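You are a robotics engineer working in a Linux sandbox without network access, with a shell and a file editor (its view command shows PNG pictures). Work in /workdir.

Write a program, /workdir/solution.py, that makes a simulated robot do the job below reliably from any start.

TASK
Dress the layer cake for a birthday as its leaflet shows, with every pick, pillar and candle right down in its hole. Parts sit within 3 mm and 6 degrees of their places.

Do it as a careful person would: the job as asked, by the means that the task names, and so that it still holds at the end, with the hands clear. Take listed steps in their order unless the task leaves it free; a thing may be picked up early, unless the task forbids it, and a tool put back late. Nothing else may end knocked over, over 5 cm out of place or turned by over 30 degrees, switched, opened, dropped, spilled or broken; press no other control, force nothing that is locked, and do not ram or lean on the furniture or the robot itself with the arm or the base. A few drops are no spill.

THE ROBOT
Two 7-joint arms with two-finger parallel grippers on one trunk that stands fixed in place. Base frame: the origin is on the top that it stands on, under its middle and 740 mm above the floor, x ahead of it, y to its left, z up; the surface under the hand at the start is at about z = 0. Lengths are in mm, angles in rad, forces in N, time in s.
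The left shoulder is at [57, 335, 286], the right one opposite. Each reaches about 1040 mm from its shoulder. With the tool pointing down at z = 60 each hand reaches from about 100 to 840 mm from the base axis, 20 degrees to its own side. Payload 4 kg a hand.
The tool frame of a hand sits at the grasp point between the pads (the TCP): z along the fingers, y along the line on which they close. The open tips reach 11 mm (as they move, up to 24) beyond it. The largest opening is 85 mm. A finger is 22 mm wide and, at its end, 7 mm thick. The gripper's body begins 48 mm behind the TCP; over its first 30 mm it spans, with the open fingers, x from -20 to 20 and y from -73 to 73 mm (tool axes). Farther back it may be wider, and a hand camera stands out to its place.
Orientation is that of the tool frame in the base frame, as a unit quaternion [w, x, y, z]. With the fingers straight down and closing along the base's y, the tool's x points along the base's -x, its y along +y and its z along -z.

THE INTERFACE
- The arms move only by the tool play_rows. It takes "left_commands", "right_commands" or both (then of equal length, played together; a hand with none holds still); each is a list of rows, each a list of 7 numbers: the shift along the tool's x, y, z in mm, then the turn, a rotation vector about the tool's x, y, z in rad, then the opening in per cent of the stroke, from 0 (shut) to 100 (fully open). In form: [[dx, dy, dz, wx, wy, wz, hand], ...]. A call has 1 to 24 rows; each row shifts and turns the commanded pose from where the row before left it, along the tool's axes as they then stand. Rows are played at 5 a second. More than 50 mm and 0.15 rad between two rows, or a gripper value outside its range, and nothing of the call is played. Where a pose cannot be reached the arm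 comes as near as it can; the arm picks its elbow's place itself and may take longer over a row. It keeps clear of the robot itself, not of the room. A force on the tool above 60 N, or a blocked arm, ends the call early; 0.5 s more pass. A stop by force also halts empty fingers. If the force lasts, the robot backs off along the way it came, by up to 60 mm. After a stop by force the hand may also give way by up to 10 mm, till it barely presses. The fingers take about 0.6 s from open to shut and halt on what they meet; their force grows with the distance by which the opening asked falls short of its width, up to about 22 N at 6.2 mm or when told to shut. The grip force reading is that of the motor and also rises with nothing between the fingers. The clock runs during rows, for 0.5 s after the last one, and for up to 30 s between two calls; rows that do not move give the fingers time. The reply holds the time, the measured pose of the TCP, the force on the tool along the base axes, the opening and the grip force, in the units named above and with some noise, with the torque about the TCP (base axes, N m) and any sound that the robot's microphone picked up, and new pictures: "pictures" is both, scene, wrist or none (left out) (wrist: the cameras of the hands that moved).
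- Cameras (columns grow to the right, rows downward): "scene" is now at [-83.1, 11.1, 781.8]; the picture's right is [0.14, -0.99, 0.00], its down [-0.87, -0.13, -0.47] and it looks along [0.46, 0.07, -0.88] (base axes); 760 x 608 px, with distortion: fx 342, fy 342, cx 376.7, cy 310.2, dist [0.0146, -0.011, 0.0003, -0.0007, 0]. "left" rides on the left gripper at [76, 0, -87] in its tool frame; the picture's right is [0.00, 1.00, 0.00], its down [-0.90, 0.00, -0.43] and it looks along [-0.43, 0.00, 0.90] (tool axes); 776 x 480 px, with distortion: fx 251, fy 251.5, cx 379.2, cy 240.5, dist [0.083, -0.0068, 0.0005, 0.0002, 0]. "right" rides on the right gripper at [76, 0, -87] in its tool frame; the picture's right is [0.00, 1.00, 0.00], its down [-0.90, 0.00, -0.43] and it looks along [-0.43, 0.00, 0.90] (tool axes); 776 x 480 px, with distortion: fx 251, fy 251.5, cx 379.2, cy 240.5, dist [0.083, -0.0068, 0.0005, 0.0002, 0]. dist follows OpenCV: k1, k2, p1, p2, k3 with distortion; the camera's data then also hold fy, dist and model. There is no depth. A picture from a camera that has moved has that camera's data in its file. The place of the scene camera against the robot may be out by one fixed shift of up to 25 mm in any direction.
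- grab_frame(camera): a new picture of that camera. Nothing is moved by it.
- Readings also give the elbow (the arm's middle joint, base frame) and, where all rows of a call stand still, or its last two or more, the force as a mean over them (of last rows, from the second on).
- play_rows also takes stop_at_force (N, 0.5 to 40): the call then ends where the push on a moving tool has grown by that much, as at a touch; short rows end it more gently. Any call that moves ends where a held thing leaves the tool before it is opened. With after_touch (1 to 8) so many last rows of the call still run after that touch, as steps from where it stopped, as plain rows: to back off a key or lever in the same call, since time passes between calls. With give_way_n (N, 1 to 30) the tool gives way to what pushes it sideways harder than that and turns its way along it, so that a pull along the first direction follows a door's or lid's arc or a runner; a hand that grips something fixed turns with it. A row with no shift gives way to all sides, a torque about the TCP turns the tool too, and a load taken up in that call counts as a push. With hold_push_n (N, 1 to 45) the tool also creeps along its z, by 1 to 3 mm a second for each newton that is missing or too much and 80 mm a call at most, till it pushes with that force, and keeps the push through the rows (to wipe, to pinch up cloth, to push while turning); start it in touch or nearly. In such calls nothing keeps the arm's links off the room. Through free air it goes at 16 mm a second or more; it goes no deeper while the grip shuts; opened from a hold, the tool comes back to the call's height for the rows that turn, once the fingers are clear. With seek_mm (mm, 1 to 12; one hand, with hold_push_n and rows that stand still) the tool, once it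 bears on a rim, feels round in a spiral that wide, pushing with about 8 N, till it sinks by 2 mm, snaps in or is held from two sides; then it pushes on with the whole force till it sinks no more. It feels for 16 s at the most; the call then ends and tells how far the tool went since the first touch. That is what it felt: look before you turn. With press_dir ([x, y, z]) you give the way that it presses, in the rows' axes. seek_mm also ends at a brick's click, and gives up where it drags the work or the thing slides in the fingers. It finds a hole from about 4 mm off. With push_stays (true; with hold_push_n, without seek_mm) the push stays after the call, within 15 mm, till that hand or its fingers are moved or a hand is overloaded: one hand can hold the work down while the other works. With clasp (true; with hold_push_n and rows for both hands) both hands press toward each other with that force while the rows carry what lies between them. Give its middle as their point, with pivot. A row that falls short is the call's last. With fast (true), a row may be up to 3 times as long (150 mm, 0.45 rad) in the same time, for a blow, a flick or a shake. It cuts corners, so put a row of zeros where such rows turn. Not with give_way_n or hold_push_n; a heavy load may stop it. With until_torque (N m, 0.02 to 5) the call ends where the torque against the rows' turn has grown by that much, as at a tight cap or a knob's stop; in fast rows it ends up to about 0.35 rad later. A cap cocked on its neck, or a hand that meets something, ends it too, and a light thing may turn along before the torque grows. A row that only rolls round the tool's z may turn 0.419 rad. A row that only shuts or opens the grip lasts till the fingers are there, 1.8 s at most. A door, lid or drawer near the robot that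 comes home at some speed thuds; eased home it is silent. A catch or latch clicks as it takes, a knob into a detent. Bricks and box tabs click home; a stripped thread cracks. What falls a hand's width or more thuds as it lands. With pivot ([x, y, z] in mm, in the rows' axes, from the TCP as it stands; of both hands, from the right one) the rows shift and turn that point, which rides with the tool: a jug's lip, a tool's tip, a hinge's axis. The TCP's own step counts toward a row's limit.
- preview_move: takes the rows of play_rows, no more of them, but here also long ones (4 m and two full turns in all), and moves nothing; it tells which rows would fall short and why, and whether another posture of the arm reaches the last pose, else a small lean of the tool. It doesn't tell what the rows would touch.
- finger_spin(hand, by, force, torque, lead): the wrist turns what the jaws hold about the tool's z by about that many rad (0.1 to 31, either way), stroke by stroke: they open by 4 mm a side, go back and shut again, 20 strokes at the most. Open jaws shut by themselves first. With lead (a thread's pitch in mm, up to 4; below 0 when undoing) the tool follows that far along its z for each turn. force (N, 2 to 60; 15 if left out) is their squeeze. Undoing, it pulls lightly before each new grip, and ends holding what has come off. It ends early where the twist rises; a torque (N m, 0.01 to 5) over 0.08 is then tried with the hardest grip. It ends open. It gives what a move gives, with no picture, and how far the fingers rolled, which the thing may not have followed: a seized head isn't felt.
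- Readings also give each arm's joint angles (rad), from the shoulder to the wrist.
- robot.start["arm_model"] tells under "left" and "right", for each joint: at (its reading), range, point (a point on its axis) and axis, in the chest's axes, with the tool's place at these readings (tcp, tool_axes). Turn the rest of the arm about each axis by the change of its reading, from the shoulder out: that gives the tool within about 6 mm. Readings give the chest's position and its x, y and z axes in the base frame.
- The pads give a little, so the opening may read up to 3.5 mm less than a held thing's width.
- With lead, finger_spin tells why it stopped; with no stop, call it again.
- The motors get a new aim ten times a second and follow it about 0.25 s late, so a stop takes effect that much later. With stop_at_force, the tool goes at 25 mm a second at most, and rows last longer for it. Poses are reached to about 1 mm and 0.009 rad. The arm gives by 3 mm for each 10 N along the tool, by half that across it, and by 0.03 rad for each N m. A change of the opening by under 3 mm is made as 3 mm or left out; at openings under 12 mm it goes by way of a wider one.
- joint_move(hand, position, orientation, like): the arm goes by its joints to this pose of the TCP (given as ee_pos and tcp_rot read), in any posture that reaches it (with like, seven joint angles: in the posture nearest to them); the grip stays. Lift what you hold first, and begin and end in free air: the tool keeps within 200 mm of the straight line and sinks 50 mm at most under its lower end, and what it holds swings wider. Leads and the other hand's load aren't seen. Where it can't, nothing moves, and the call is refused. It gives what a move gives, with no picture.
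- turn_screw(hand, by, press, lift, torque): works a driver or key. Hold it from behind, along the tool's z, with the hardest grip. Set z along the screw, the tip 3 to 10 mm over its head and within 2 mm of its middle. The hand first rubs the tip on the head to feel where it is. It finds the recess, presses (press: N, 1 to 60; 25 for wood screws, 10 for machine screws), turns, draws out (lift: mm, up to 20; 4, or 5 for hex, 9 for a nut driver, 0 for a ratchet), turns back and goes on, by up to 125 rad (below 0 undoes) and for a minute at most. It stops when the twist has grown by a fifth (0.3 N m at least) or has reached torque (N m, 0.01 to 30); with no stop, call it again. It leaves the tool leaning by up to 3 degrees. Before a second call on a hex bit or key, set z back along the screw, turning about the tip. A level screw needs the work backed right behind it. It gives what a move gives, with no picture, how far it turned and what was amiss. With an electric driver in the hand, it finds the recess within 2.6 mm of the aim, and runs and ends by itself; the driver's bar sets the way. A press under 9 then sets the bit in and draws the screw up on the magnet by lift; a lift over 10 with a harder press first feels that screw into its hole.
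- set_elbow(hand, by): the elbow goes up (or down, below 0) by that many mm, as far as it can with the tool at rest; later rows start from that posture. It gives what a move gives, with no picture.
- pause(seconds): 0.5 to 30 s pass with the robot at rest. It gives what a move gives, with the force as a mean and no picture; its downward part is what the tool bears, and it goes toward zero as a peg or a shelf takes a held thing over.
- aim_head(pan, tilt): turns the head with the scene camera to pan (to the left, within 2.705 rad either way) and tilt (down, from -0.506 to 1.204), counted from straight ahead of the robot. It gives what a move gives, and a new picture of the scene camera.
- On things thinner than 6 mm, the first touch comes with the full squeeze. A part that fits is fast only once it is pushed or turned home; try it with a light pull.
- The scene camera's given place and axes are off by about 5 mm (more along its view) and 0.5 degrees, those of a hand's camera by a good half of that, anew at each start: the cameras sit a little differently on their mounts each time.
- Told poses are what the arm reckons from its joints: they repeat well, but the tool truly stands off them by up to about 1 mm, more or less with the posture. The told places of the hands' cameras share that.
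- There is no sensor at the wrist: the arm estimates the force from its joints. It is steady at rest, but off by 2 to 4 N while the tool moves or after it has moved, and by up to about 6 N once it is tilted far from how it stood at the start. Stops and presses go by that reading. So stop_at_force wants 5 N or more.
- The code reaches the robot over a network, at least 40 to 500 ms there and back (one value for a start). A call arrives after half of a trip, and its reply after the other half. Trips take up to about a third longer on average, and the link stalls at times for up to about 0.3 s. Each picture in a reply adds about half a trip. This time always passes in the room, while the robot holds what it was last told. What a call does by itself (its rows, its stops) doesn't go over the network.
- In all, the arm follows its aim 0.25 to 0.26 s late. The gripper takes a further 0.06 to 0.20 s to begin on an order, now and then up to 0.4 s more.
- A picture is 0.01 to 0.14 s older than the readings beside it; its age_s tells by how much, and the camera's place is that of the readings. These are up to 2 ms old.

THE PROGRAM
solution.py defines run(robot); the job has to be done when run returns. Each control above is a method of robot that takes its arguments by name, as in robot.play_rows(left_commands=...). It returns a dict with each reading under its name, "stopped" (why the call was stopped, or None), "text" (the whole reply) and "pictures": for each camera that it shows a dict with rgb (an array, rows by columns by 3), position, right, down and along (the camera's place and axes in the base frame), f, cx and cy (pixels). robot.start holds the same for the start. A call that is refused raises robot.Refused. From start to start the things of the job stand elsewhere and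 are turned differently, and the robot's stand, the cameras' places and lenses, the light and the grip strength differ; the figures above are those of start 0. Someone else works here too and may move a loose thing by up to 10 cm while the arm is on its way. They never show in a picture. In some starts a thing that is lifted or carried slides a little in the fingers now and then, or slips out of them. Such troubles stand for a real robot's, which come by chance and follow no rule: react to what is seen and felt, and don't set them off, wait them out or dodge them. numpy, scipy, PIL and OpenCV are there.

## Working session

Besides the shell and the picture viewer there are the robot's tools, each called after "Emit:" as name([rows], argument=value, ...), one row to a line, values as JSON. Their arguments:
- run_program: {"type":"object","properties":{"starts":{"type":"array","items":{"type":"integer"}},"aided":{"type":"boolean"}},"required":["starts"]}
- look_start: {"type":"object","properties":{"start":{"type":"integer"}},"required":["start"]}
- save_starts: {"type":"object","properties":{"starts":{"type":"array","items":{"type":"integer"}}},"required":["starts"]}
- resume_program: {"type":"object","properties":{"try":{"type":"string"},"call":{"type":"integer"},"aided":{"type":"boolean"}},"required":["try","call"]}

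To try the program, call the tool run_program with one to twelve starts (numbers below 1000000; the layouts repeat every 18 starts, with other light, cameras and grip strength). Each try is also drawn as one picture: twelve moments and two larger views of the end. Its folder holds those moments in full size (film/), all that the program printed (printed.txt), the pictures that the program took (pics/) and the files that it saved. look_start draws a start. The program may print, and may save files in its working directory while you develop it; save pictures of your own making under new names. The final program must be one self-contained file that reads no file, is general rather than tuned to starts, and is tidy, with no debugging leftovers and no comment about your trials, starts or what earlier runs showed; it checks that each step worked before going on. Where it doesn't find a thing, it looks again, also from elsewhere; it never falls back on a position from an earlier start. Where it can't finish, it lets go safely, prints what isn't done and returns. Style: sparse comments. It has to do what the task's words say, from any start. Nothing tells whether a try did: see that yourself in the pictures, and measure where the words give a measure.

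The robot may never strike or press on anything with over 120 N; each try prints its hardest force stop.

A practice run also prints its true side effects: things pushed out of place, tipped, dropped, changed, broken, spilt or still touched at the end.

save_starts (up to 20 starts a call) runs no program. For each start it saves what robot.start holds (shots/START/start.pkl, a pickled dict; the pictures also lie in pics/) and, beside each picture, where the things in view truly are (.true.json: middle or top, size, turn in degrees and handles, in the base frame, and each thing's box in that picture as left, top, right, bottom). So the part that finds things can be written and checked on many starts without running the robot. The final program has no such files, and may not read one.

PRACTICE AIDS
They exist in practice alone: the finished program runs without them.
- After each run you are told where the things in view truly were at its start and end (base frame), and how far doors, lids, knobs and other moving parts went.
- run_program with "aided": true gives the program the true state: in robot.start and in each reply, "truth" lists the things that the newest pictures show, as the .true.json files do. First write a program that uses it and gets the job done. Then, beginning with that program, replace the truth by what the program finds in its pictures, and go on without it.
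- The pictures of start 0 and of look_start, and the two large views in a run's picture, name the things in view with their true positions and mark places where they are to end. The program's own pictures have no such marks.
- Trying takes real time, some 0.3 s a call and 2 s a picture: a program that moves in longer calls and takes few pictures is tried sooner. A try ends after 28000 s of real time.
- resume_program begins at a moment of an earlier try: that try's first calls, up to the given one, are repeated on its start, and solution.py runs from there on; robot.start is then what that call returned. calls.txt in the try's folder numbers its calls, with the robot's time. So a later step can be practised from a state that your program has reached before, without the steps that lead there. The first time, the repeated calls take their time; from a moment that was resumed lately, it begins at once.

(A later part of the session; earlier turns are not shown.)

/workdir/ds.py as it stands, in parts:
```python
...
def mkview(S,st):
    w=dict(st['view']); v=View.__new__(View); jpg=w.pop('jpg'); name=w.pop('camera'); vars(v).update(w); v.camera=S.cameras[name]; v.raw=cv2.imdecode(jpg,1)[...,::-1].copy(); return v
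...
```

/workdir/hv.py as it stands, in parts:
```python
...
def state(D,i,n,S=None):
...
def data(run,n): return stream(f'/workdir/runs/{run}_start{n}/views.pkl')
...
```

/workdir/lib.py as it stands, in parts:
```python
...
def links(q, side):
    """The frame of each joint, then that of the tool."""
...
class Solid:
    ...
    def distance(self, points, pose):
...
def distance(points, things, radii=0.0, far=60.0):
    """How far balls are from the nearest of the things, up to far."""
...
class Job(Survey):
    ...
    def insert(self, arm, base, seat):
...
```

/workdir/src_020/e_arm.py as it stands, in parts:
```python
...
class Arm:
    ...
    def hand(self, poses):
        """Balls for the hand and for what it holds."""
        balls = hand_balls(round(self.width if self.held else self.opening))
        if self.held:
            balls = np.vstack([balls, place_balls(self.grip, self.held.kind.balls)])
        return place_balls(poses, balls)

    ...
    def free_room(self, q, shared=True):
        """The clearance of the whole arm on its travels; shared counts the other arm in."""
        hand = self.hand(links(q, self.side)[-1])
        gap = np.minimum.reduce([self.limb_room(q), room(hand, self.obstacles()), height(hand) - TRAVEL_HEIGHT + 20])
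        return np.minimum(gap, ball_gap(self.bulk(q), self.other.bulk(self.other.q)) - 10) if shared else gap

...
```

View /workdir/v/a.png

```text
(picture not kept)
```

```bash
cd /workdir && cat > t/g7.py <<'E'
import sys; sys.path.insert(0,'/workdir')
from hv import *
D=data('020',9); S=state(D,29,9); a=S.arms[1]
q0=np.array(D[28]['arms'][1]['q']); q1=np.array([1.026,0.878,-0.127,0.906,0.026,1.234,-1.126]); a.q=q0
print('ends',a.free_room(np.array([q0,q1])),a.opening,a.width)
for f in np.linspace(0,1,21):
    q=q0+f*(q1-q0); T=links(q,-1)[-1]; h=a.hand(T); d=distance(h[:,:3],[S.leaflet],h[:,3]); print('%.2f'%f,T[:3,3].round(),'leaflet %.0f'%d.min(),d.argmin(),'free %.0f'%a.free_room(q))
v=mkview(S,D[14]); im=v.raw[40:240,290:560]; cv2.imwrite('v/a.png',cv2.resize(im[...,::-1],None,fx=4,fy=4,interpolation=cv2.INTER_CUBIC))
E
python t/g7.py; grep -n "margin" src/e_arm.py; ls runs/020_start9/film
```

```text
ends [60. 60.] 20.0 20.5
0.00 [ 397. -614.  231.] leaflet 60 0 free 60
0.05 [ 432. -589.  230.] leaflet 60 0 free 60
0.10 [ 466. -560.  229.] leaflet 60 0 free 60
0.15 [ 497. -527.  228.] leaflet 60 0 free 60
0.20 [ 525. -491.  227.] leaflet 60 0 free 60
0.25 [ 550. -451.  225.] leaflet 60 0 free 60
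0.30 [ 571. -407.  224.] leaflet 60 0 free 60
0.35 [ 588. -361.  222.] leaflet 51 29 free 51
0.40 [ 600. -313.  220.] leaflet 39 29 free 39
0.45 [ 608. -262.  218.] leaflet 32 29 free 32
0.50 [ 611. -210.  216.] leaflet 29 29 free 29
0.55 [ 609. -157.  213.] leaflet 30 29 free 30
0.60 [ 601. -104.  210.] leaflet 35 29 free 35
0.65 [588. -51. 208.] leaflet 45 29 free 45
0.70 [570.   1. 205.] leaflet 53 166 free 53
0.75 [547.  52. 202.] leaflet 60 0 free 60
0.80 [518. 102. 199.] leaflet 60 0 free 60
0.85 [484. 148. 195.] leaflet 60 0 free 60
0.90 [446. 192. 192.] leaflet 60 0 free 60
0.95 [403. 233. 188.] leaflet 60 0 free 60
1.00 [356. 270. 185.] leaflet 60 0 free 60
193:            margin = min(20, self.free_room(ends, shared).min() - 3)
201:                if not len(via) or slack(via).min() > 0.17 and self.free_room(via, shared).min() > margin:
204:                    if all(self.gives_berth(ends, part) and self.free_room(part, shared).min() > margin
00_0s.png
01_26s.png
02_52s.png
03_65s.png
04_89s.png
05_101s.png
06_121s.png
07_146s.png
08_172s.png
09_189s.png
10_212s.png
11_240s.png
```

```bash
cd /workdir && ls && wc -l src/*.py && cat src/a_math.py src/b_kin.py
```

```text
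__pycache__
build.py
cal1.py
dev.py
dry.py
ds.py
fake.py
geo.py
hv.py
ins.py
kin.py
lib.py
m0.py
pics
runs
shots
solution.py
src
src_019
src_020
src_c5
start0
sub.py
sv.py
t
v
vv.py
x1.py
x2.py
x3.py
x4.py
x5.py
x6.py
xlog.py
   112 src/a_math.py
   135 src/b_kin.py
   174 src/c_things.py
   435 src/d_view.py
   274 src/e_arm.py
   196 src/f_plan.py
   366 src/g_survey.py
   394 src/h_job.py
  2086 total
"""Dresses the layer cake: bees, pillars, plate, hexagon cakes, hive, holders, candles.

Lengths are in mm and angles in rad. A pose is a 4 x 4 matrix in the base frame.
"""
import collections
import contextlib
import functools
import itertools

import cv2
import numpy as np
from scipy import ndimage
from scipy.optimize import least_squares
from scipy.spatial.transform import Rotation

X, Y, Z = np.eye(3)
inv = np.linalg.inv
rad = np.radians


class Trouble(Exception):
    """A step did not work; it may be tried again."""


class NoWay(Trouble):
    """A move was not begun, since no safe way was found."""


# ---------------------------------------------------------------- geometry

def norm(v):
    return np.sqrt(np.einsum("...i,...i", v, v))


def unit(v):
    return v / np.maximum(norm(v), 1e-9)[..., None]


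def stack(*columns):
    return np.stack(np.broadcast_arrays(*columns), -1).astype(float)


def combos(*axes):
    return [a.ravel() for a in np.meshgrid(*axes, indexing="ij")]


def shift(v):
    v = np.asarray(v, float)
    pose = np.zeros(v.shape[:-1] + (4, 4)) + np.eye(4)
    pose[..., :3, 3] = v
    return pose


def turn(axis, angle):
    i, j = {"x": (1, 2), "y": (2, 0), "z": (0, 1)}[axis]
    pose = np.zeros(np.shape(angle) + (4, 4)) + np.eye(4)
    pose[..., i, i] = pose[..., j, j] = np.cos(angle)
    pose[..., j, i] = np.sin(angle)
    pose[..., i, j] = -pose[..., j, i]
    return pose


def frame(origin, z, x):
    origin, z, x = np.broadcast_arrays(origin, unit(np.asarray(z, float)), x)
    x = unit(x - z * np.sum(x * z, -1, keepdims=True))
    pose = shift(origin)
    pose[..., :3, :3] = np.stack([x, np.cross(z, x), z], -1)
    return pose


def upright(x, y, z, yaw):
    return shift(stack(x, y, z)) @ turn("z", yaw)


def heading(angle):
    return stack(np.cos(angle), np.sin(angle), 0)


def yaw_of(pose):
    return np.arctan2(pose[..., 1, 0], pose[..., 0, 0])


def wrap(angle, period=2 * np.pi):
    return (angle + period / 2) % period - period / 2


def apply(pose, points):
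    return points @ np.swapaxes(pose[..., :3, :3], -1, -2) + pose[..., None, :3, 3]


def twist(step):
    """The pose of a shift and a rotation vector."""
    pose = shift(step[..., :3])
    pose[..., :3, :3] = Rotation.from_rotvec(step[..., 3:]).as_matrix()
    return pose


def untwist(pose):
    return np.concatenate([pose[..., :3, 3], Rotation.from_matrix(pose[..., :3, :3]).as_rotvec()], -1)


def line(start, end, step=40.0):
    """Poses on the straight way from start to end, without start."""
    change = untwist(inv(start) @ end)
    count = int(max(norm(change[:3]) / step, norm(change[3:]) / min(0.13, step / 150))) + 1
    return start @ twist(change * np.arange(1, count + 1)[:, None] / count)


def polyline(poses, step=40.0):
    return np.concatenate([line(a, b, step) for a, b in zip(poses, poses[1:])])


# ---------------------------------------------------------------- the arms' kinematics and bulk

UPPER_ARM, FOREARM, WRIST = 420.8, 314.4, 309.5
JOINT_LOW = np.array([-3.054, -2.199, -3.054, 0.2, -3.054, -2.042, -3.054])
JOINT_HIGH = np.array([3.054, 2.199, 3.054, 2.531, 3.054, 2.042, 3.054])
SWIVELS = np.linspace(-0.6, 1.6, 12)
STROKE = 85.0


def shoulder(side):
    return np.array([60, 330 * side, 285.7])


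def links(q, side):
    """The frame of each joint, then that of the tool."""
    frames = [shift(shoulder(side)) @ turn("z", -side * q[..., 0])]
    for offset, axis, angle in (((0, 11.75 * side, 0), "y", q[..., 1]),
                                ((0, 0, 0), "z", side * q[..., 2]),
                                ((0, -12.75 * side, UPPER_ARM), "y", q[..., 3]),
                                ((0, 0, FOREARM), "z", side * q[..., 4]),
                                ((0, 0, 0), "y", q[..., 5]),
                                ((0, 0, WRIST), "z", side * q[..., 6] + np.pi)):
        step = turn(axis, angle)
        step[..., :3, 3] = offset
        frames.append(frames[-1] @ step)
    return frames


def pull(q, side, goal):
    """The least change of the joints that takes the tool to a nearby goal, as in the arm's rows."""
    for _ in range(2):
        frames = np.stack(links(q, side), -3)
        tool = frames[..., -1, :, :]
        axes = frames[..., :3, 2] * (side * np.array([-1, 0, 1, 0, 1, 0, 1]))[:, None]
        axes[..., 1::2, :] = frames[..., 1::2, :3, 1]
        arms = (tool[..., None, :3, 3] - frames[..., :3, 3]) / 1000
        jacobian = np.concatenate([np.cross(axes, arms), axes], -1)
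        spin = np.cross(tool[..., :3, :3], goal[..., :3, :3], axis=-2).sum(-1) / 2
        error = np.concatenate([(goal[..., :3, 3] - tool[..., :3, 3]) / 1000, spin], -1)
        square = np.swapaxes(jacobian, -1, -2) @ jacobian + 1e-6 * np.eye(6)
        q = q + (jacobian @ np.linalg.solve(square, error[..., None]))[..., 0]
    return q


def track(q, side, poses):
    return np.array(list(itertools.accumulate(poses, lambda at, goal: pull(at, side, goal), initial=q))[1:])


def postures(pose, side):
    """Rough joint angles for a pose of the tool, one set for each swivel of the elbow."""
    pose = pose[..., None, :, :]
    reach = pose[..., :3, 3] - WRIST * pose[..., :3, 2] - shoulder(side)
    far, out = norm(reach), unit(reach)
    bend = np.arccos(np.clip((far ** 2 - UPPER_ARM ** 2 - FOREARM ** 2) / (2 * UPPER_ARM * FOREARM), -1, 1))
    rise = np.arctan2(FOREARM * np.sin(bend), UPPER_ARM + FOREARM * np.cos(bend))[..., None]
    up = unit(Z - out * out[..., 2:])
    up = up * np.cos(SWIVELS)[:, None] + side * np.cross(up, out) * np.sin(SWIVELS)[:, None]
    elbow = out * np.cos(rise) + up * np.sin(rise)
    pan, lean = np.arctan2(elbow[..., 1], elbow[..., 0]), np.arccos(np.clip(elbow[..., 2], -1, 1))
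    upper = turn("z", pan) @ turn("y", lean)
    hinge = (np.cross(up, out)[..., None, :] @ upper[..., :3, :3])[..., 0, :]
    roll = np.arctan2(-hinge[..., 0], hinge[..., 1])
    rest = np.swapaxes(upper @ turn("z", roll) @ turn("y", bend), -1, -2) @ pose @ turn("z", np.pi)
    return stack(-side * pan, lean, side * roll, bend, side * np.arctan2(rest[..., 1, 2], rest[..., 0, 2]),
                 np.arccos(np.clip(rest[..., 2, 2], -1, 1)), side * np.arctan2(rest[..., 2, 1], -rest[..., 2, 0]))


def slack(q):
    return np.minimum(q - JOINT_LOW, JOINT_HIGH - q).min(-1)


def strain(q, side):
    """How awkward a posture is: joints near their ends, the elbow far from up and outward."""
    frames = links(q, side)
    out = unit(frames[4][..., :3, 3] - shoulder(side))
    elbow, up = frames[3][..., :3, 3] - shoulder(side), unit(Z - out * out[..., 2:])
    swivel = np.arctan2(side * np.sum(elbow * np.cross(up, out), -1), np.sum(elbow * up, -1))
    ends = np.maximum(0.5 - np.minimum(q - JOINT_LOW, JOINT_HIGH - q), 0)
    return (swivel - 0.5) ** 2 + 16 * (ends ** 2).sum(-1) + 50 * (slack(q) < 0.2)


def finger_reach(width):
    return np.sqrt(57.5 ** 2 - (width / 2 - 5.7) ** 2) - 33


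def balls_along(start, end, radius, count):
    return np.c_[np.linspace(start, end, count), np.full(count, radius)]


@functools.lru_cache(maxsize=None)
def hand_balls(width):
    """Rows of x, y, z, radius in the tool's frame; the two pads come first."""
    gap, tip = width / 2, finger_reach(width)
    pad = [balls_along((-8, gap + 3.7, tip - back), (8, gap + 3.7, tip - back), 3.7, 4) for back in (3.5, 9, 15, 22, 30)]
    pad += [balls_along((-10, gap + out, tip - 1), (10, gap + out, tip - 1), 1, 5) for out in (1, 6.5)]
    finger = []
    for x in (-1, 1):
        knuckle = np.array([7 * x, gap + 25.5, tip - 51])
        finger += [balls_along((6.5 * x, gap + 7, tip - 11), (6 * x, gap + 8, tip - 35), 5.5, 5),
                   balls_along((7 * x, gap + 9, tip - 40), knuckle, 7, 4),
                   balls_along(knuckle, (7 * x, 56 + width / 14, -64 - width / 3.5), 7, 6),
                   balls_along((13 * x, gap + 7.5, tip - 44.5), (13 * x, 13.2, -77.5), 7.5, 6)]
    body = [balls_along((0, -28, z), (0, 28, z), 18, 5) for z in (-64, -86)]
    body += [balls_along((0, 0, -118), (0, 0, -135), 41, 2), balls_along((0, 0, -165), (0, 0, -WRIST), 50, 5),
             balls_along((-42, 0, -94), (-42, 0, -110), 22, 2), balls_along((45, 0, -104), (84, 0, -97), 22, 4),
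             balls_along((58, -28, -161), (58, 28, -161), 27, 4)]
    return np.concatenate([np.vstack(part) * [1, y, 1, 1] for part in (pad, finger) for y in (-1, 1)] + body)


PAD_BALLS = 60


def place_balls(pose, balls):
    centres = apply(pose, balls[:, :3])
    return np.concatenate([centres, np.broadcast_to(balls[:, 3:], centres.shape[:-1] + (1,))], -1)


def limb_balls(q, side):
    """Balls for the forearm, then for the upper arm."""
    frames = links(q, side)
    return np.concatenate([place_balls(frames[3], balls_along((0, 0, FOREARM), (0, 0, 0), 56, 7)),
                           place_balls(frames[2], balls_along((0, 0, UPPER_ARM), (0, 0, 0), 64, 8))], -2)


def ball_gap(balls, others):
    """The least distance of each set of balls from one other set."""
    gaps = np.full(balls.shape[:-1], 200.0)
    low, high = (others[:, :3] - others[:, 3:]).min(0), (others[:, :3] + others[:, 3:]).max(0)
    near = norm(balls[..., :3] - np.clip(balls[..., :3], low, high)) - balls[..., 3] < 60
    own = balls[near]
    square = (own[:, :3] ** 2).sum(1)[:, None] + (others[:, :3] ** 2).sum(1) - 2 * own[:, :3] @ others[:, :3].T
    gaps[near] = (np.sqrt(np.maximum(square, 0)) - others[:, 3]).min(1) - own[:, 3]
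    return gaps.min(-1)
```

```bash
cd /workdir && cat src/c_things.py src/e_arm.py
```

```text
# ---------------------------------------------------------------- the things

class Solid:
    """A box, or a cylinder about its z, that the hands must keep clear of."""

    def __init__(self, pose, half, is_round=False):
        self.pose, self.half, self.is_round = pose, np.array(half, float), is_round
        rim = (lathe((-half[2], half[0]), (half[2], half[0])) if is_round
               else grid(*[np.linspace(-size, size, int(np.clip(size / 25, 2, 9))) for size in half]))
        self.skin = apply(pose, rim)

    def distance(self, points, pose):
        pose = pose @ self.pose
        x, y, z = np.abs(pose[:3, :3].T @ (points - pose[:3, 3]).T)
        if self.is_round:
            x, y = np.sqrt(x * x + y * y), -1e3
        x, y, z = x - self.half[0], y - self.half[1], z - self.half[2]
        outside = np.sqrt(np.maximum(x, 0) ** 2 + np.maximum(y, 0) ** 2 + np.maximum(z, 0) ** 2)
        return outside + np.minimum(np.maximum(np.maximum(x, y), z), 0)


def block(low, high, pose=np.eye(4)):
    return Solid(pose @ shift(np.add(low, high) / 2), np.subtract(high, low) / 2)


def rod(low, high, radius, pose=np.eye(4)):
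    return Solid(pose @ shift(Z * (low + high) / 2), (radius, radius, (high - low) / 2), True)


def ring(z, radius, sides=24, centre=(0, 0, 0), phase=0.0):
    return heading(phase + np.arange(sides) * 2 * np.pi / sides) * radius + Z * z + centre


def lathe(*profile, sides=24):
    return np.vstack([ring(z, radius, sides) for z, radius in profile])


def corners(low, high):
    return stack(*combos(*zip(low, high)))


def grid(xs, ys, zs):
    return stack(*combos(xs, ys, zs))


class Kind:
    """A sort of thing, in its own frame.

    hulls are the convex pieces of its outline and marks are flat, anticlockwise outlines on it, each
    with its colour; dots are points with the colour that shows there and the weight of that."""

    def __init__(self, name, solids, hulls=(), marks=(), dots=(), symmetry=0):
        self.name, self.solids, self.hulls, self.marks, self.dots = name, solids, hulls, marks, dots
        self.symmetry = symmetry
        points = np.vstack([solid.skin for solid in solids])
        self.bounds = block(points.min(0), points.max(0))
        self.centre, self.radius = self.bounds.pose[:3, 3], norm(self.bounds.half)
        skin = np.vstack([points for points, _ in hulls]) if hulls else points
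        skin = skin[np.unique(np.round(skin / 6), axis=0, return_index=True)[1]]
        self.balls = np.c_[skin, np.ones(len(skin))]


def rack(x, y, z):
    edge = np.vstack([grid((-1, 1), np.linspace(-1, 1, 7), 0), grid(np.linspace(-1, 1, 7), (-1, 1), 0)])
    return Kind("rack", [block((-x, -y, 0), (x, y, z))], [(corners((-x, -y, 0), (x, y, z)), "tan")],
                dots=[(edge * [x - 5, y - 5, 0] + Z * level, "tan", 0.5) for level in (5, z)]
                + [(edge * [x + 12, y + 12, 0] + Z * z, "tan", -0.5)], symmetry=2)


CAKE_TOP, PLATE_TOP, HEX_TOP = 78.0, 13.5, 36.0
BEE_HOLES = ring(CAKE_TOP, 92, 6, phase=np.pi / 6)
PILLAR_HOLES = ring(CAKE_TOP, 46, 3)
CELLS = ring(PLATE_TOP, 42, 3)
CREAM = [(4.2, 7.5), (14, 18.7), (23.2, 27.8)]
BEE_BODY = shift(39 * Z) @ turn("y", np.pi / 2)
FACE = turn("y", rad(33.6))

CAKE = Kind("cake", [rod(0, CAKE_TOP, 110), rod(0, 4, 125)], [(lathe((4, 110), (CAKE_TOP, 110), sides=72), "tan")],
            [(ring(0, 6.4, centre=c), "white") for c in BEE_HOLES]
            + [(ring(0, 10.4, centre=c), "white") for c in PILLAR_HOLES],
            [(lathe((CAKE_TOP, 20), (CAKE_TOP, 70), (CAKE_TOP, 104), (15, 104)), "tan", 1),
             (ring(CAKE_TOP, 122), "tan", -0.4), (np.vstack([PILLAR_HOLES, BEE_HOLES]), "tan", -0.4)], symmetry=3)
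CAKE_SHAPE = Kind("cake", CAKE.solids, CAKE.hulls)
BEE = Kind("bee", [rod(0, 26, 2), rod(26, 32, 4.5), rod(-14, 14, 8, BEE_BODY), block((-5, -8, 45), (5, 8, 50))],
           [(lathe((0, 0.8), (4.5, 2), (26, 2)), "white"), (lathe((26, 4.5), (31, 4.5)), "white"),
            (apply(BEE_BODY, lathe(*[(14 * np.cos(a), 8 * np.sin(a) ** 0.6) for a in rad(np.arange(10, 171, 20))])), "bee"),
            (lathe((46, 7.5), (50, 7.5), sides=12), None)],
           dots=[(apply(BEE_BODY, lathe((-9, 4), (0, 5), (9, 4), sides=4)), "bee", 1),
                 (grid(0, 0, np.arange(3, 30, 2.5)), "white", 1)], symmetry=2)
HOLDER = Kind("holder", [rod(0, 18, 2), rod(18, 33, 8.3)],
              [(lathe((0, 0.8), (4, 2), (18, 2)), "white"), (lathe((18, 6.5), (21, 7.5), (30, 7.5)), "white"),
               (lathe((30, 7.5), (33, 9)), "white")], [(ring(33, 4.4), "dark")],
              [(lathe((20.5, 5), (26, 5), (31, 6), sides=6), "white", 1.2), (grid(0, 0, np.arange(3, 18, 2)), "white", 0.8),
               (grid(0, 0, (-10, -6, 42, 46)), "white", -0.8)])
PILLAR = Kind("pillar", [rod(0, 35, 6), rod(35, 41, 11), rod(41, 81, 8), rod(81, 86, 11)],
              [(lathe((0, 3), (7, 6), (35, 6)), "white"), (lathe((35, 11), (39.5, 11), (42, 8)), "white"),
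               (lathe((42, 8), (79, 8)), "white"), (lathe((79, 8), (83, 11), (86, 11)), "white")],
              [(ring(86, 4.7), "dark")],
              [(lathe((4, 1), (14, 3), (25, 3), (37.5, 8), (50, 5.5), (62, 5.5), (74, 5.5), (84, 8), sides=6), "white", 2)])
CANDLE = Kind("candle", [rod(0, 59, 4)], [(lathe((0, 3), (2, 4), (51, 4), (55.3, 1.4)), "blue")],
              dots=[(lathe(*[(z, 2) for z in range(2, 51, 6)], sides=3), "blue", 2)])
HIVE = Kind("hive", [rod(0, 34, 16)],
            [(lathe((0, 16), (10, 16), (17, 15.2), (24, 12.8), (29.3, 9.3), (32.7, 5), (34, 1)), "orange")],
            dots=[(lathe((3, 14), (17, 13.5), (29, 8), sides=8), "orange", 2)])
HEXAGON = Kind("hexagon cake", [block((-14.5, -25, 0), (14.5, 25, HEX_TOP), turn("z", a)) for a in rad([0, 60, 120])],
               [(lathe((0, 28.7), (34.8, 28.7), (HEX_TOP, 27.5), sides=6), "tan")],
               [(ring(HEX_TOP, 2.6), "dark")] + [(apply(side, grid(24.85, (-14, 14), layer)[[0, 2, 3, 1]]), "white")
                                                 for side in turn("z", rad(np.arange(30, 360, 60))) for layer in CREAM],
               [(lathe((4, 25), (HEX_TOP, 25), sides=6), "tan", 1), (ring(HEX_TOP, 32, 6, phase=np.pi / 6), "tan", -0.5)],
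               symmetry=6)
SQUEEZED_HEXAGON = Kind(HEXAGON.name, HEXAGON.solids, *[[(points * [1, 0.9, 1], *rest) for points, *rest in part]
                                                        for part in (HEXAGON.hulls, HEXAGON.marks, HEXAGON.dots)])
PLATE = Kind("plate", [rod(0, 18, 77), rod(18, 73, 6)],
             [(lathe((9.5, 77), (PLATE_TOP, 77), sides=60), "orange"), (lathe((PLATE_TOP, 6), (73, 6)), None)],
             [(ring(2.2, 31.2, 6, c), "line") for c in CELLS],
             [(lathe((PLATE_TOP, 72), (PLATE_TOP, 40)), "orange", 1), (ring(PLATE_TOP, 86), "orange", -0.5),
              (np.vstack([ring(2.2, 27, 6, c, np.pi / 6) for c in CELLS]), "line", 1)], symmetry=3)
BIG_RACK, SMALL_RACK = rack(70, 75, 42), rack(40, 70, 28)
WALL = block((210, -3000, 0), (1000, 3000, 2000))
WORK_PLACE = np.array([810, 1140, 0])
NEXT_PLACE = Kind("next work place", [block((0, 1230, 0), (900, 3000, 280))])
LEAFLET = Kind("leaflet", [block((0, -215, 0), (200, 215, 300), FACE), WALL],
               [(apply(FACE, corners((0, -210, 0), (0, 210, 297))), "paper")],
               dots=[(apply(FACE, grid(0, (-195, -160, -30, 0, 30, 160, 195), (14, 50, 90))), "paper", 1),
                     (grid(-16, np.linspace(-200, 200, 9), 0), "table", 0.6),
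                     (apply(FACE, grid(0, (-228, 228), (14, 50, 90))), "table", 0.6)], symmetry=1)
TRUNK = Kind("trunk", [rod(0, 45, 50), block((-92, -30, 40), (77, 30, 122)),
                       block((-32, -18, 0), (32, 18, 550), shift((-17, 0, 115)) @ turn("y", rad(-15)))]
             + [rod(*size, shift((60, 330 * side, 0))) for side in (-1, 1) for size in ((0, 240, 54), (240, 335, 72))])
HEAD = Kind("head", [block((-240, -110, 630), (-20, 110, 870))])


class Thing:
    """level is the height of what a loose thing rests on, and merit tells how sure its pose is."""

    def __init__(self, kind, pose):
        self.kind, self.pose = kind, pose
        self.placed, self.failures = False, 0
        self.level, self.merit = None, 0
        self.views, self.riders = [], []

    @property
    def centre(self):
        return self.pose[:3, :3] @ self.kind.centre + self.pose[:3, 3]

    def move_to(self, pose):
        """Takes the things that are mounted on it along."""
        for rider in self.riders:
            rider.move_to(pose @ inv(self.pose) @ rider.pose)
        self.pose = pose


def distance(points, things, radii=0.0, far=60.0):
    """How far balls are from the nearest of the things, up to far."""
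    flat = points.reshape(-1, 3)
    radii = np.broadcast_to(radii, points.shape[:-1]).ravel()
    gaps, squares = np.full(len(flat), far), np.einsum("ij,ij->i", flat, flat)
    for thing in things:
        centre = thing.centre
        near = np.flatnonzero(squares - flat @ (2 * centre) + centre @ centre < (thing.kind.radius + far + radii) ** 2)
        if len(near):
            gap = np.min([solid.distance(flat[near], thing.pose) for solid in thing.kind.solids], 0)
            gaps[near] = np.minimum(gaps[near], gap - radii[near])
    return gaps.reshape(points.shape[:-1])


def room(balls, things, far=60.0):
    return distance(balls[..., :3], things, balls[..., 3], far).min(-1)


def height(balls):
    return (balls[..., 2] - balls[..., 3]).min(-1)


# ---------------------------------------------------------------- moving an arm

TRAVEL_HEIGHT = 110.0
BERTH = 50.0
TOUCH_FORCE = 3.0


class Arm:
    def __init__(self, robot, name, things):
        self.robot, self.name, self.things = robot, name, things
        self.side = 1 if name == "left" else -1
        self.other = None
        self.opening = 20.0
        self.held = self.grip = self.use = None
        self.tries = 0
        self.random = np.random.default_rng(1)
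        self.read(robot.start)
        self.aim = self.pose

    def read(self, reply):
        self.pose = shift(reply[self.name + "_ee_pos"])
        self.pose[:3, :3] = Rotation.from_quat(np.roll(reply[self.name + "_tcp_rot"], -1)).as_matrix()
        self.q = np.array(reply[self.name + "_joint angles"], float)
        self.width = reply[self.name + "_gripper_width"]
        self.force = np.array(reply[self.name + "_ft_force"], float)
        if self.held:
            self.held.pose = self.pose @ self.grip

    def call(self, control, **arguments):
        try:
            reply = getattr(self.robot, control)(**arguments)
        except self.robot.Refused as refusal:
            raise NoWay(f"{control} was refused: {refusal}") from refusal
        self.read(reply)
        self.other.read(reply)
        if reply["stopped"]:
            self.aim = self.pose
        return reply

    def hold(self, thing, use):
        self.held, self.use, self.tries = thing, use, 0
        self.grip = squared(thing.kind, inv(self.pose) @ thing.pose, self.width)

    def rows(self, poses):
        """The rows through the poses. They count from the last aim, unless the arm is far off that."""
        error = untwist(inv(self.aim) @ self.pose)
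        if norm(error[:3]) > 3 or norm(error[3:]) > 0.02:
            self.aim = self.pose
        steps = untwist(inv(np.concatenate([self.aim[None], poses[:-1]])) @ poses)
        self.aim = poses[-1]
        return np.c_[steps, np.full(len(steps), 100 * self.opening / STROKE)].tolist()

    def play(self, poses, **options):
        """Plays a row to each pose; returns why that was stopped, if it was.

        A light hold is at times told as lost; the move then goes on."""
        for _ in range(len(poses) // 24 + 8):
            stopped = self.call("play_rows", **{self.name + "_commands": self.rows(poses[:24])}, **options)["stopped"]
            if not stopped:
                poses = poses[24:]
            elif "left the tool" in stopped and all(arm.width > 2 for arm in (self, self.other) if arm.held):
                first = norm(untwist(inv(self.pose) @ poses[:24]) * [1, 1, 1, 300, 300, 300]).argmin()
                poses = np.concatenate([line(self.pose, poses[first]), poses[first + 1:]])
                continue
            if stopped or not len(poses):
                break
        return stopped

    def follow(self, poses, **options):
        stopped = self.play(poses, **options)
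        if stopped or norm(self.pose[:3, 3] - poses[-1, :3, 3]) > 8:
            raise Trouble(f"the {self.name} arm did not get there: {stopped}")

    def move(self, goal, step=40.0, **options):
        self.follow(line(self.pose, goal, step), **options)

    def above(self, pose, least=0):
        """The nearest pose straight above that is in free air."""
        poses = shift(np.arange(least, 260, 10)[:, None] * Z) @ pose
        hand = self.hand(poses)
        gaps = np.minimum(room(hand, self.obstacles()), height(hand) - TRAVEL_HEIGHT + 20)
        return poses[np.argmax(gaps.clip(max=22) - 0.03 * np.arange(len(poses)))]

    def rise(self):
        goal = self.above(self.pose)
        if goal[2, 3] > self.pose[2, 3] + 1:
            self.move(goal, 20)

    def settle(self, goal, level, within):
        """Corrects the aim till the hand truly stands at some level over a goal; returns the aim for the goal."""
        tip = (self.grip[:3, 3] if self.held else finger_reach(self.opening) * Z)[None]
        for _ in range(7):
            miss = (apply(goal, tip) - apply(self.pose, tip))[0] + level * Z
            if norm(miss * [1, 1, 0.5]) < within:
                break
            self.follow((shift(0.6 * miss) @ self.aim)[None])
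        note("   settle", _, miss.round(2))  #dev
        return shift(-level * Z) @ self.aim

    def lower(self, goal, depth):
        """Steps down into a hole, most finely at its rim and its end; returns the height at which the hand is borne."""
        rim = np.arange(depth + 4.2, max(depth - 5, 2), -0.8)
        forces = []
        for level in np.r_[rim, np.arange(rim[-1] - 2, 2.5, -2), np.arange(2, -0.5, -0.8)]:
            stopped = self.play((shift(level * Z) @ goal)[None])
            limit = TOUCH_FORCE + 1.5 * (2 < level < rim[-1])
            if stopped or len(forces) > 1 and self.force[2] > np.median(forces[:5]) + limit:
                note("   felt %.1f" % level, np.round(forces, 1), self.force, untwist(inv(self.aim) @ self.pose)[:3], stopped)  #dev
                break
            forces.append(self.force[2])
        else: note("   free", np.round(forces, 1), self.force, untwist(inv(self.aim) @ self.pose)[:3])  #dev
        return level

    def stay(self):
        return [0.0] * 6 + [100 * self.opening / STROKE]

    def set_opening(self, width):
        self.opening = float(np.clip(width, 0, STROKE))
        self.call("play_rows", **{self.name + "_commands": [self.stay()] * 2})

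    def hand(self, poses):
        """Balls for the hand and for what it holds."""
        balls = hand_balls(round(self.width if self.held else self.opening))
        if self.held:
            balls = np.vstack([balls, place_balls(self.grip, self.held.kind.balls)])
        return place_balls(poses, balls)

    def bulk(self, q):
        return np.concatenate([self.hand(links(q, self.side)[-1]), limb_balls(q, self.side)], -2)

    def obstacles(self, *but):
        return [t for t in self.things if t not in (self.held, self.other.held) + but]

    def limb_room(self, q):
        """The clearance of the links, also that of the hand from its own upper arm."""
        limbs, hand = limb_balls(q, self.side), self.hand(links(q, self.side)[-1])[..., PAD_BALLS::3, None, :]
        own = norm(hand[..., :3] - limbs[..., None, 8:, :3]) - hand[..., 3] - limbs[..., None, 8:, 3]
        return np.minimum.reduce([room(limbs[..., :11, :], self.obstacles()), height(limbs) - 100, own.min((-1, -2))])

    def free_room(self, q, shared=True):
        """The clearance of the whole arm on its travels; shared counts the other arm in."""
        hand = self.hand(links(q, self.side)[-1])
        gap = np.minimum.reduce([self.limb_room(q), room(hand, self.obstacles()), height(hand) - TRAVEL_HEIGHT + 20])
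        return np.minimum(gap, ball_gap(self.bulk(q), self.other.bulk(self.other.q)) - 10) if shared else gap

    def can_follow(self, q, poses, shared=False):
        """Whether the joints and links allow the straight ways through the poses."""
        if len(poses) < 2:
            return np.ones(q.shape[:-1], bool)
        path = track(q, self.side, polyline(poses))
        gap = self.limb_room(path)
        if shared:
            gap = np.minimum(gap, ball_gap(self.bulk(path)[..., ::2, :], limb_balls(self.other.q, -self.side)) - 10)
        return (slack(path).min(0) > 0.17) & (gap.min(0) > 5)

    def awkwardness(self, poses):
        q = postures(poses, self.side)
        return (strain(q, self.side) + 0.35 * np.abs(q - self.q).max(-1)).min(-1)

    def posture_for(self, poses, shared=False):
        """The best posture at the first of the poses from which the others can be followed."""
        q = postures(poses[0], self.side)
        q = pull(q[slack(q) > 0.17], self.side, poses[0])
        if len(q):
            q = q[self.free_room(q, shared) > 8]
        if len(q):
            q = q[self.can_follow(q, poses, shared)]
        return q[np.argmin(strain(q, self.side) + 0.3 * norm(q - self.q))] if len(q) else None

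    def fill(self, way):
        """For each leg of a route, the postures along it, a row apart."""
        legs = []
        for start, end in zip(way, way[1:]):
            tools = links(np.linspace(start, end, 30), self.side)[-1]
            steps = untwist(inv(tools[:-1]) @ tools[1:])
            length = np.cumsum(np.r_[0, np.maximum(norm(steps[:, :3]) / 44, norm(steps[:, 3:]) / 0.13) + 1e-6])
            marks = np.linspace(0, length[-1], int(length[-1]) + 2)[1:]
            legs.append(start + np.interp(marks, length, np.linspace(0, 1, 30))[:, None] * (end - start))
        return legs

    def gives_berth(self, ends, path):
        """Whether a path keeps well off the cake and all that is on it, but near its ends."""
        tools = links(np.vstack([ends, path]), self.side)[-1]
        gaps = room(self.hand(tools), [thing for thing in self.obstacles() if thing.placed])
        wanted = (gaps[:2] - 3 + 0.3 * norm(tools[:, None, :3, 3] - tools[:2, :3, 3])).min(1)
        return (gaps > wanted.clip(max=BERTH)).all()

    def route(self, poses, shared):
        """The legs of a way through free air along which the joints can run evenly."""
        goal = self.posture_for(poses, shared)
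        if goal is not None:
            ends = np.array([self.q, goal])
            margin = min(20, self.free_room(ends, shared).min() - 3)
            tools = links(ends, self.side)[-1]
            vias = [ends[:0]]
            for away in (70 * Z, 150 * Z, 230 * Z, -100 * tools[:, :3, 2], 70 * Z - 100 * tools[:, :3, 2]):
                clear = track(ends, self.side, shift(np.linspace(0, 1, 4)[1:, None, None] * away) @ tools)[-1]
                vias += [clear[:1], clear[1:], clear]
            random = ends.mean(0) + self.random.normal(size=(300, 7)) * np.linspace(0.15, 0.8, 300)[:, None]
            for via in itertools.chain(vias, random[slack(random) > 0.17, None][:150]):
                if not len(via) or slack(via).min() > 0.17 and self.free_room(via, shared).min() > margin:
                    legs = self.fill([self.q, *via, goal])
                    path = np.vstack(legs)
                    if all(self.gives_berth(ends, part) and self.free_room(part, shared).min() > margin
                           for part in (path[::-5], path)):
                        return legs
        raise NoWay(f"the {self.name} arm finds no way")

    def rows_serve(self, start, path, poses):
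        """Whether rows, in which the elbow goes its own way, do as well as the postures of a path."""
        if not len(path):
            return True
        real = track(start, self.side, links(path, self.side)[-1])
        return (slack(real).min() > min(0.17, slack(start) - 0.02)
                and self.free_room(real).min() > min(12, self.free_room(np.array([start, path[-1]])).min() - 6)
                and strain(real[-1], self.side) < strain(path[-1], self.side) + 0.6
                and self.can_follow(real[-1], poses, True))

    def travel(self, poses, shared=False):
        """Goes through free air to the first of the poses, ready to follow the others.

        The other arm makes way, unless shared says that it has to stay."""
        if not shared:
            path = np.vstack([self.q, *self.route(poses, False)])
            ahead = track(path[-1], self.side, polyline(poses)) if len(poses) > 1 else path[:0]
            self.other.make_way(self.bulk(np.vstack([path, ahead]))[:, PAD_BALLS:].reshape(-1, 4))
        legs = self.route(poses, True)
        path = np.vstack(legs)
        tools = np.concatenate([links(path[:-1], self.side)[-1], poses[:1]])
        if not self.rows_serve(self.q, path, poses):
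            apart = np.flatnonzero(ball_gap(self.hand(tools), self.other.hand(self.other.pose)) > 55)
            if not len(apart) or not self.rows_serve(path[apart[-1]], path[apart[-1] + 1:], poses):
                raise NoWay(f"the {self.name} arm has no room to swing")
            if apart[0]:
                self.follow(tools[:apart[0] + 1])
            for i in np.cumsum([len(leg) for leg in legs]) - 1:
                if apart[0] < i < apart[-1]:
                    self.swing(path[i])
            self.swing(path[apart[-1]])
            tools = tools[min(apart[-1] + 1, len(tools) - 1):]
        self.follow(tools)

    def try_travel(self, poses, shared=False):
        try:
            self.travel(poses, shared)
        except NoWay:
            return False
        return True

    def swing(self, q):
        tool = links(q, self.side)[-1]
        quaternion = np.roll(Rotation.from_matrix(tool[:3, :3]).as_quat(), 1)
        stopped = self.call("joint_move", hand=self.name, position=tool[:3, 3].tolist(),
                            orientation=quaternion.tolist(), like=q.tolist())["stopped"]
        if stopped:
            raise Trouble(f"the {self.name} arm was stopped: {stopped}")
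        self.aim = tool

    def make_way(self, swept):
        """Gets as far out of some balls as it can."""
        swept = swept[np.unique(np.round(swept / 25), axis=0, return_index=True)[1]]
        now = ball_gap(self.bulk(self.q), swept)
        if now > 45:
            return
        bearing, far, z, roll = combos(rad(np.arange(-20, 150, 20)) * self.side, (340, 440), (230, 340, 450), rad([0, 90, -90]))
        places = (shoulder(self.side) + heading(bearing) * far[:, None]) * [1, 1, 0] + Z * z[:, None]
        poses = frame(places, -Z, self.pose[:3, 0] + 1e-3 * X) @ turn("z", roll)
        q = postures(poses, self.side)
        cost = strain(q, self.side) + np.abs(q - self.q).max(-1)
        gaps = ball_gap(self.bulk(q[np.arange(len(q)), cost.argmin(1)])[:, ::2], swept)
        cost = cost.min(1) + np.maximum(90 - gaps, 0) / 15 + 50 * (gaps < now + 10)
        any(self.try_travel(poses[i:i + 1], True) for i in np.argsort(cost)[:40] if cost[i] < 50)
```

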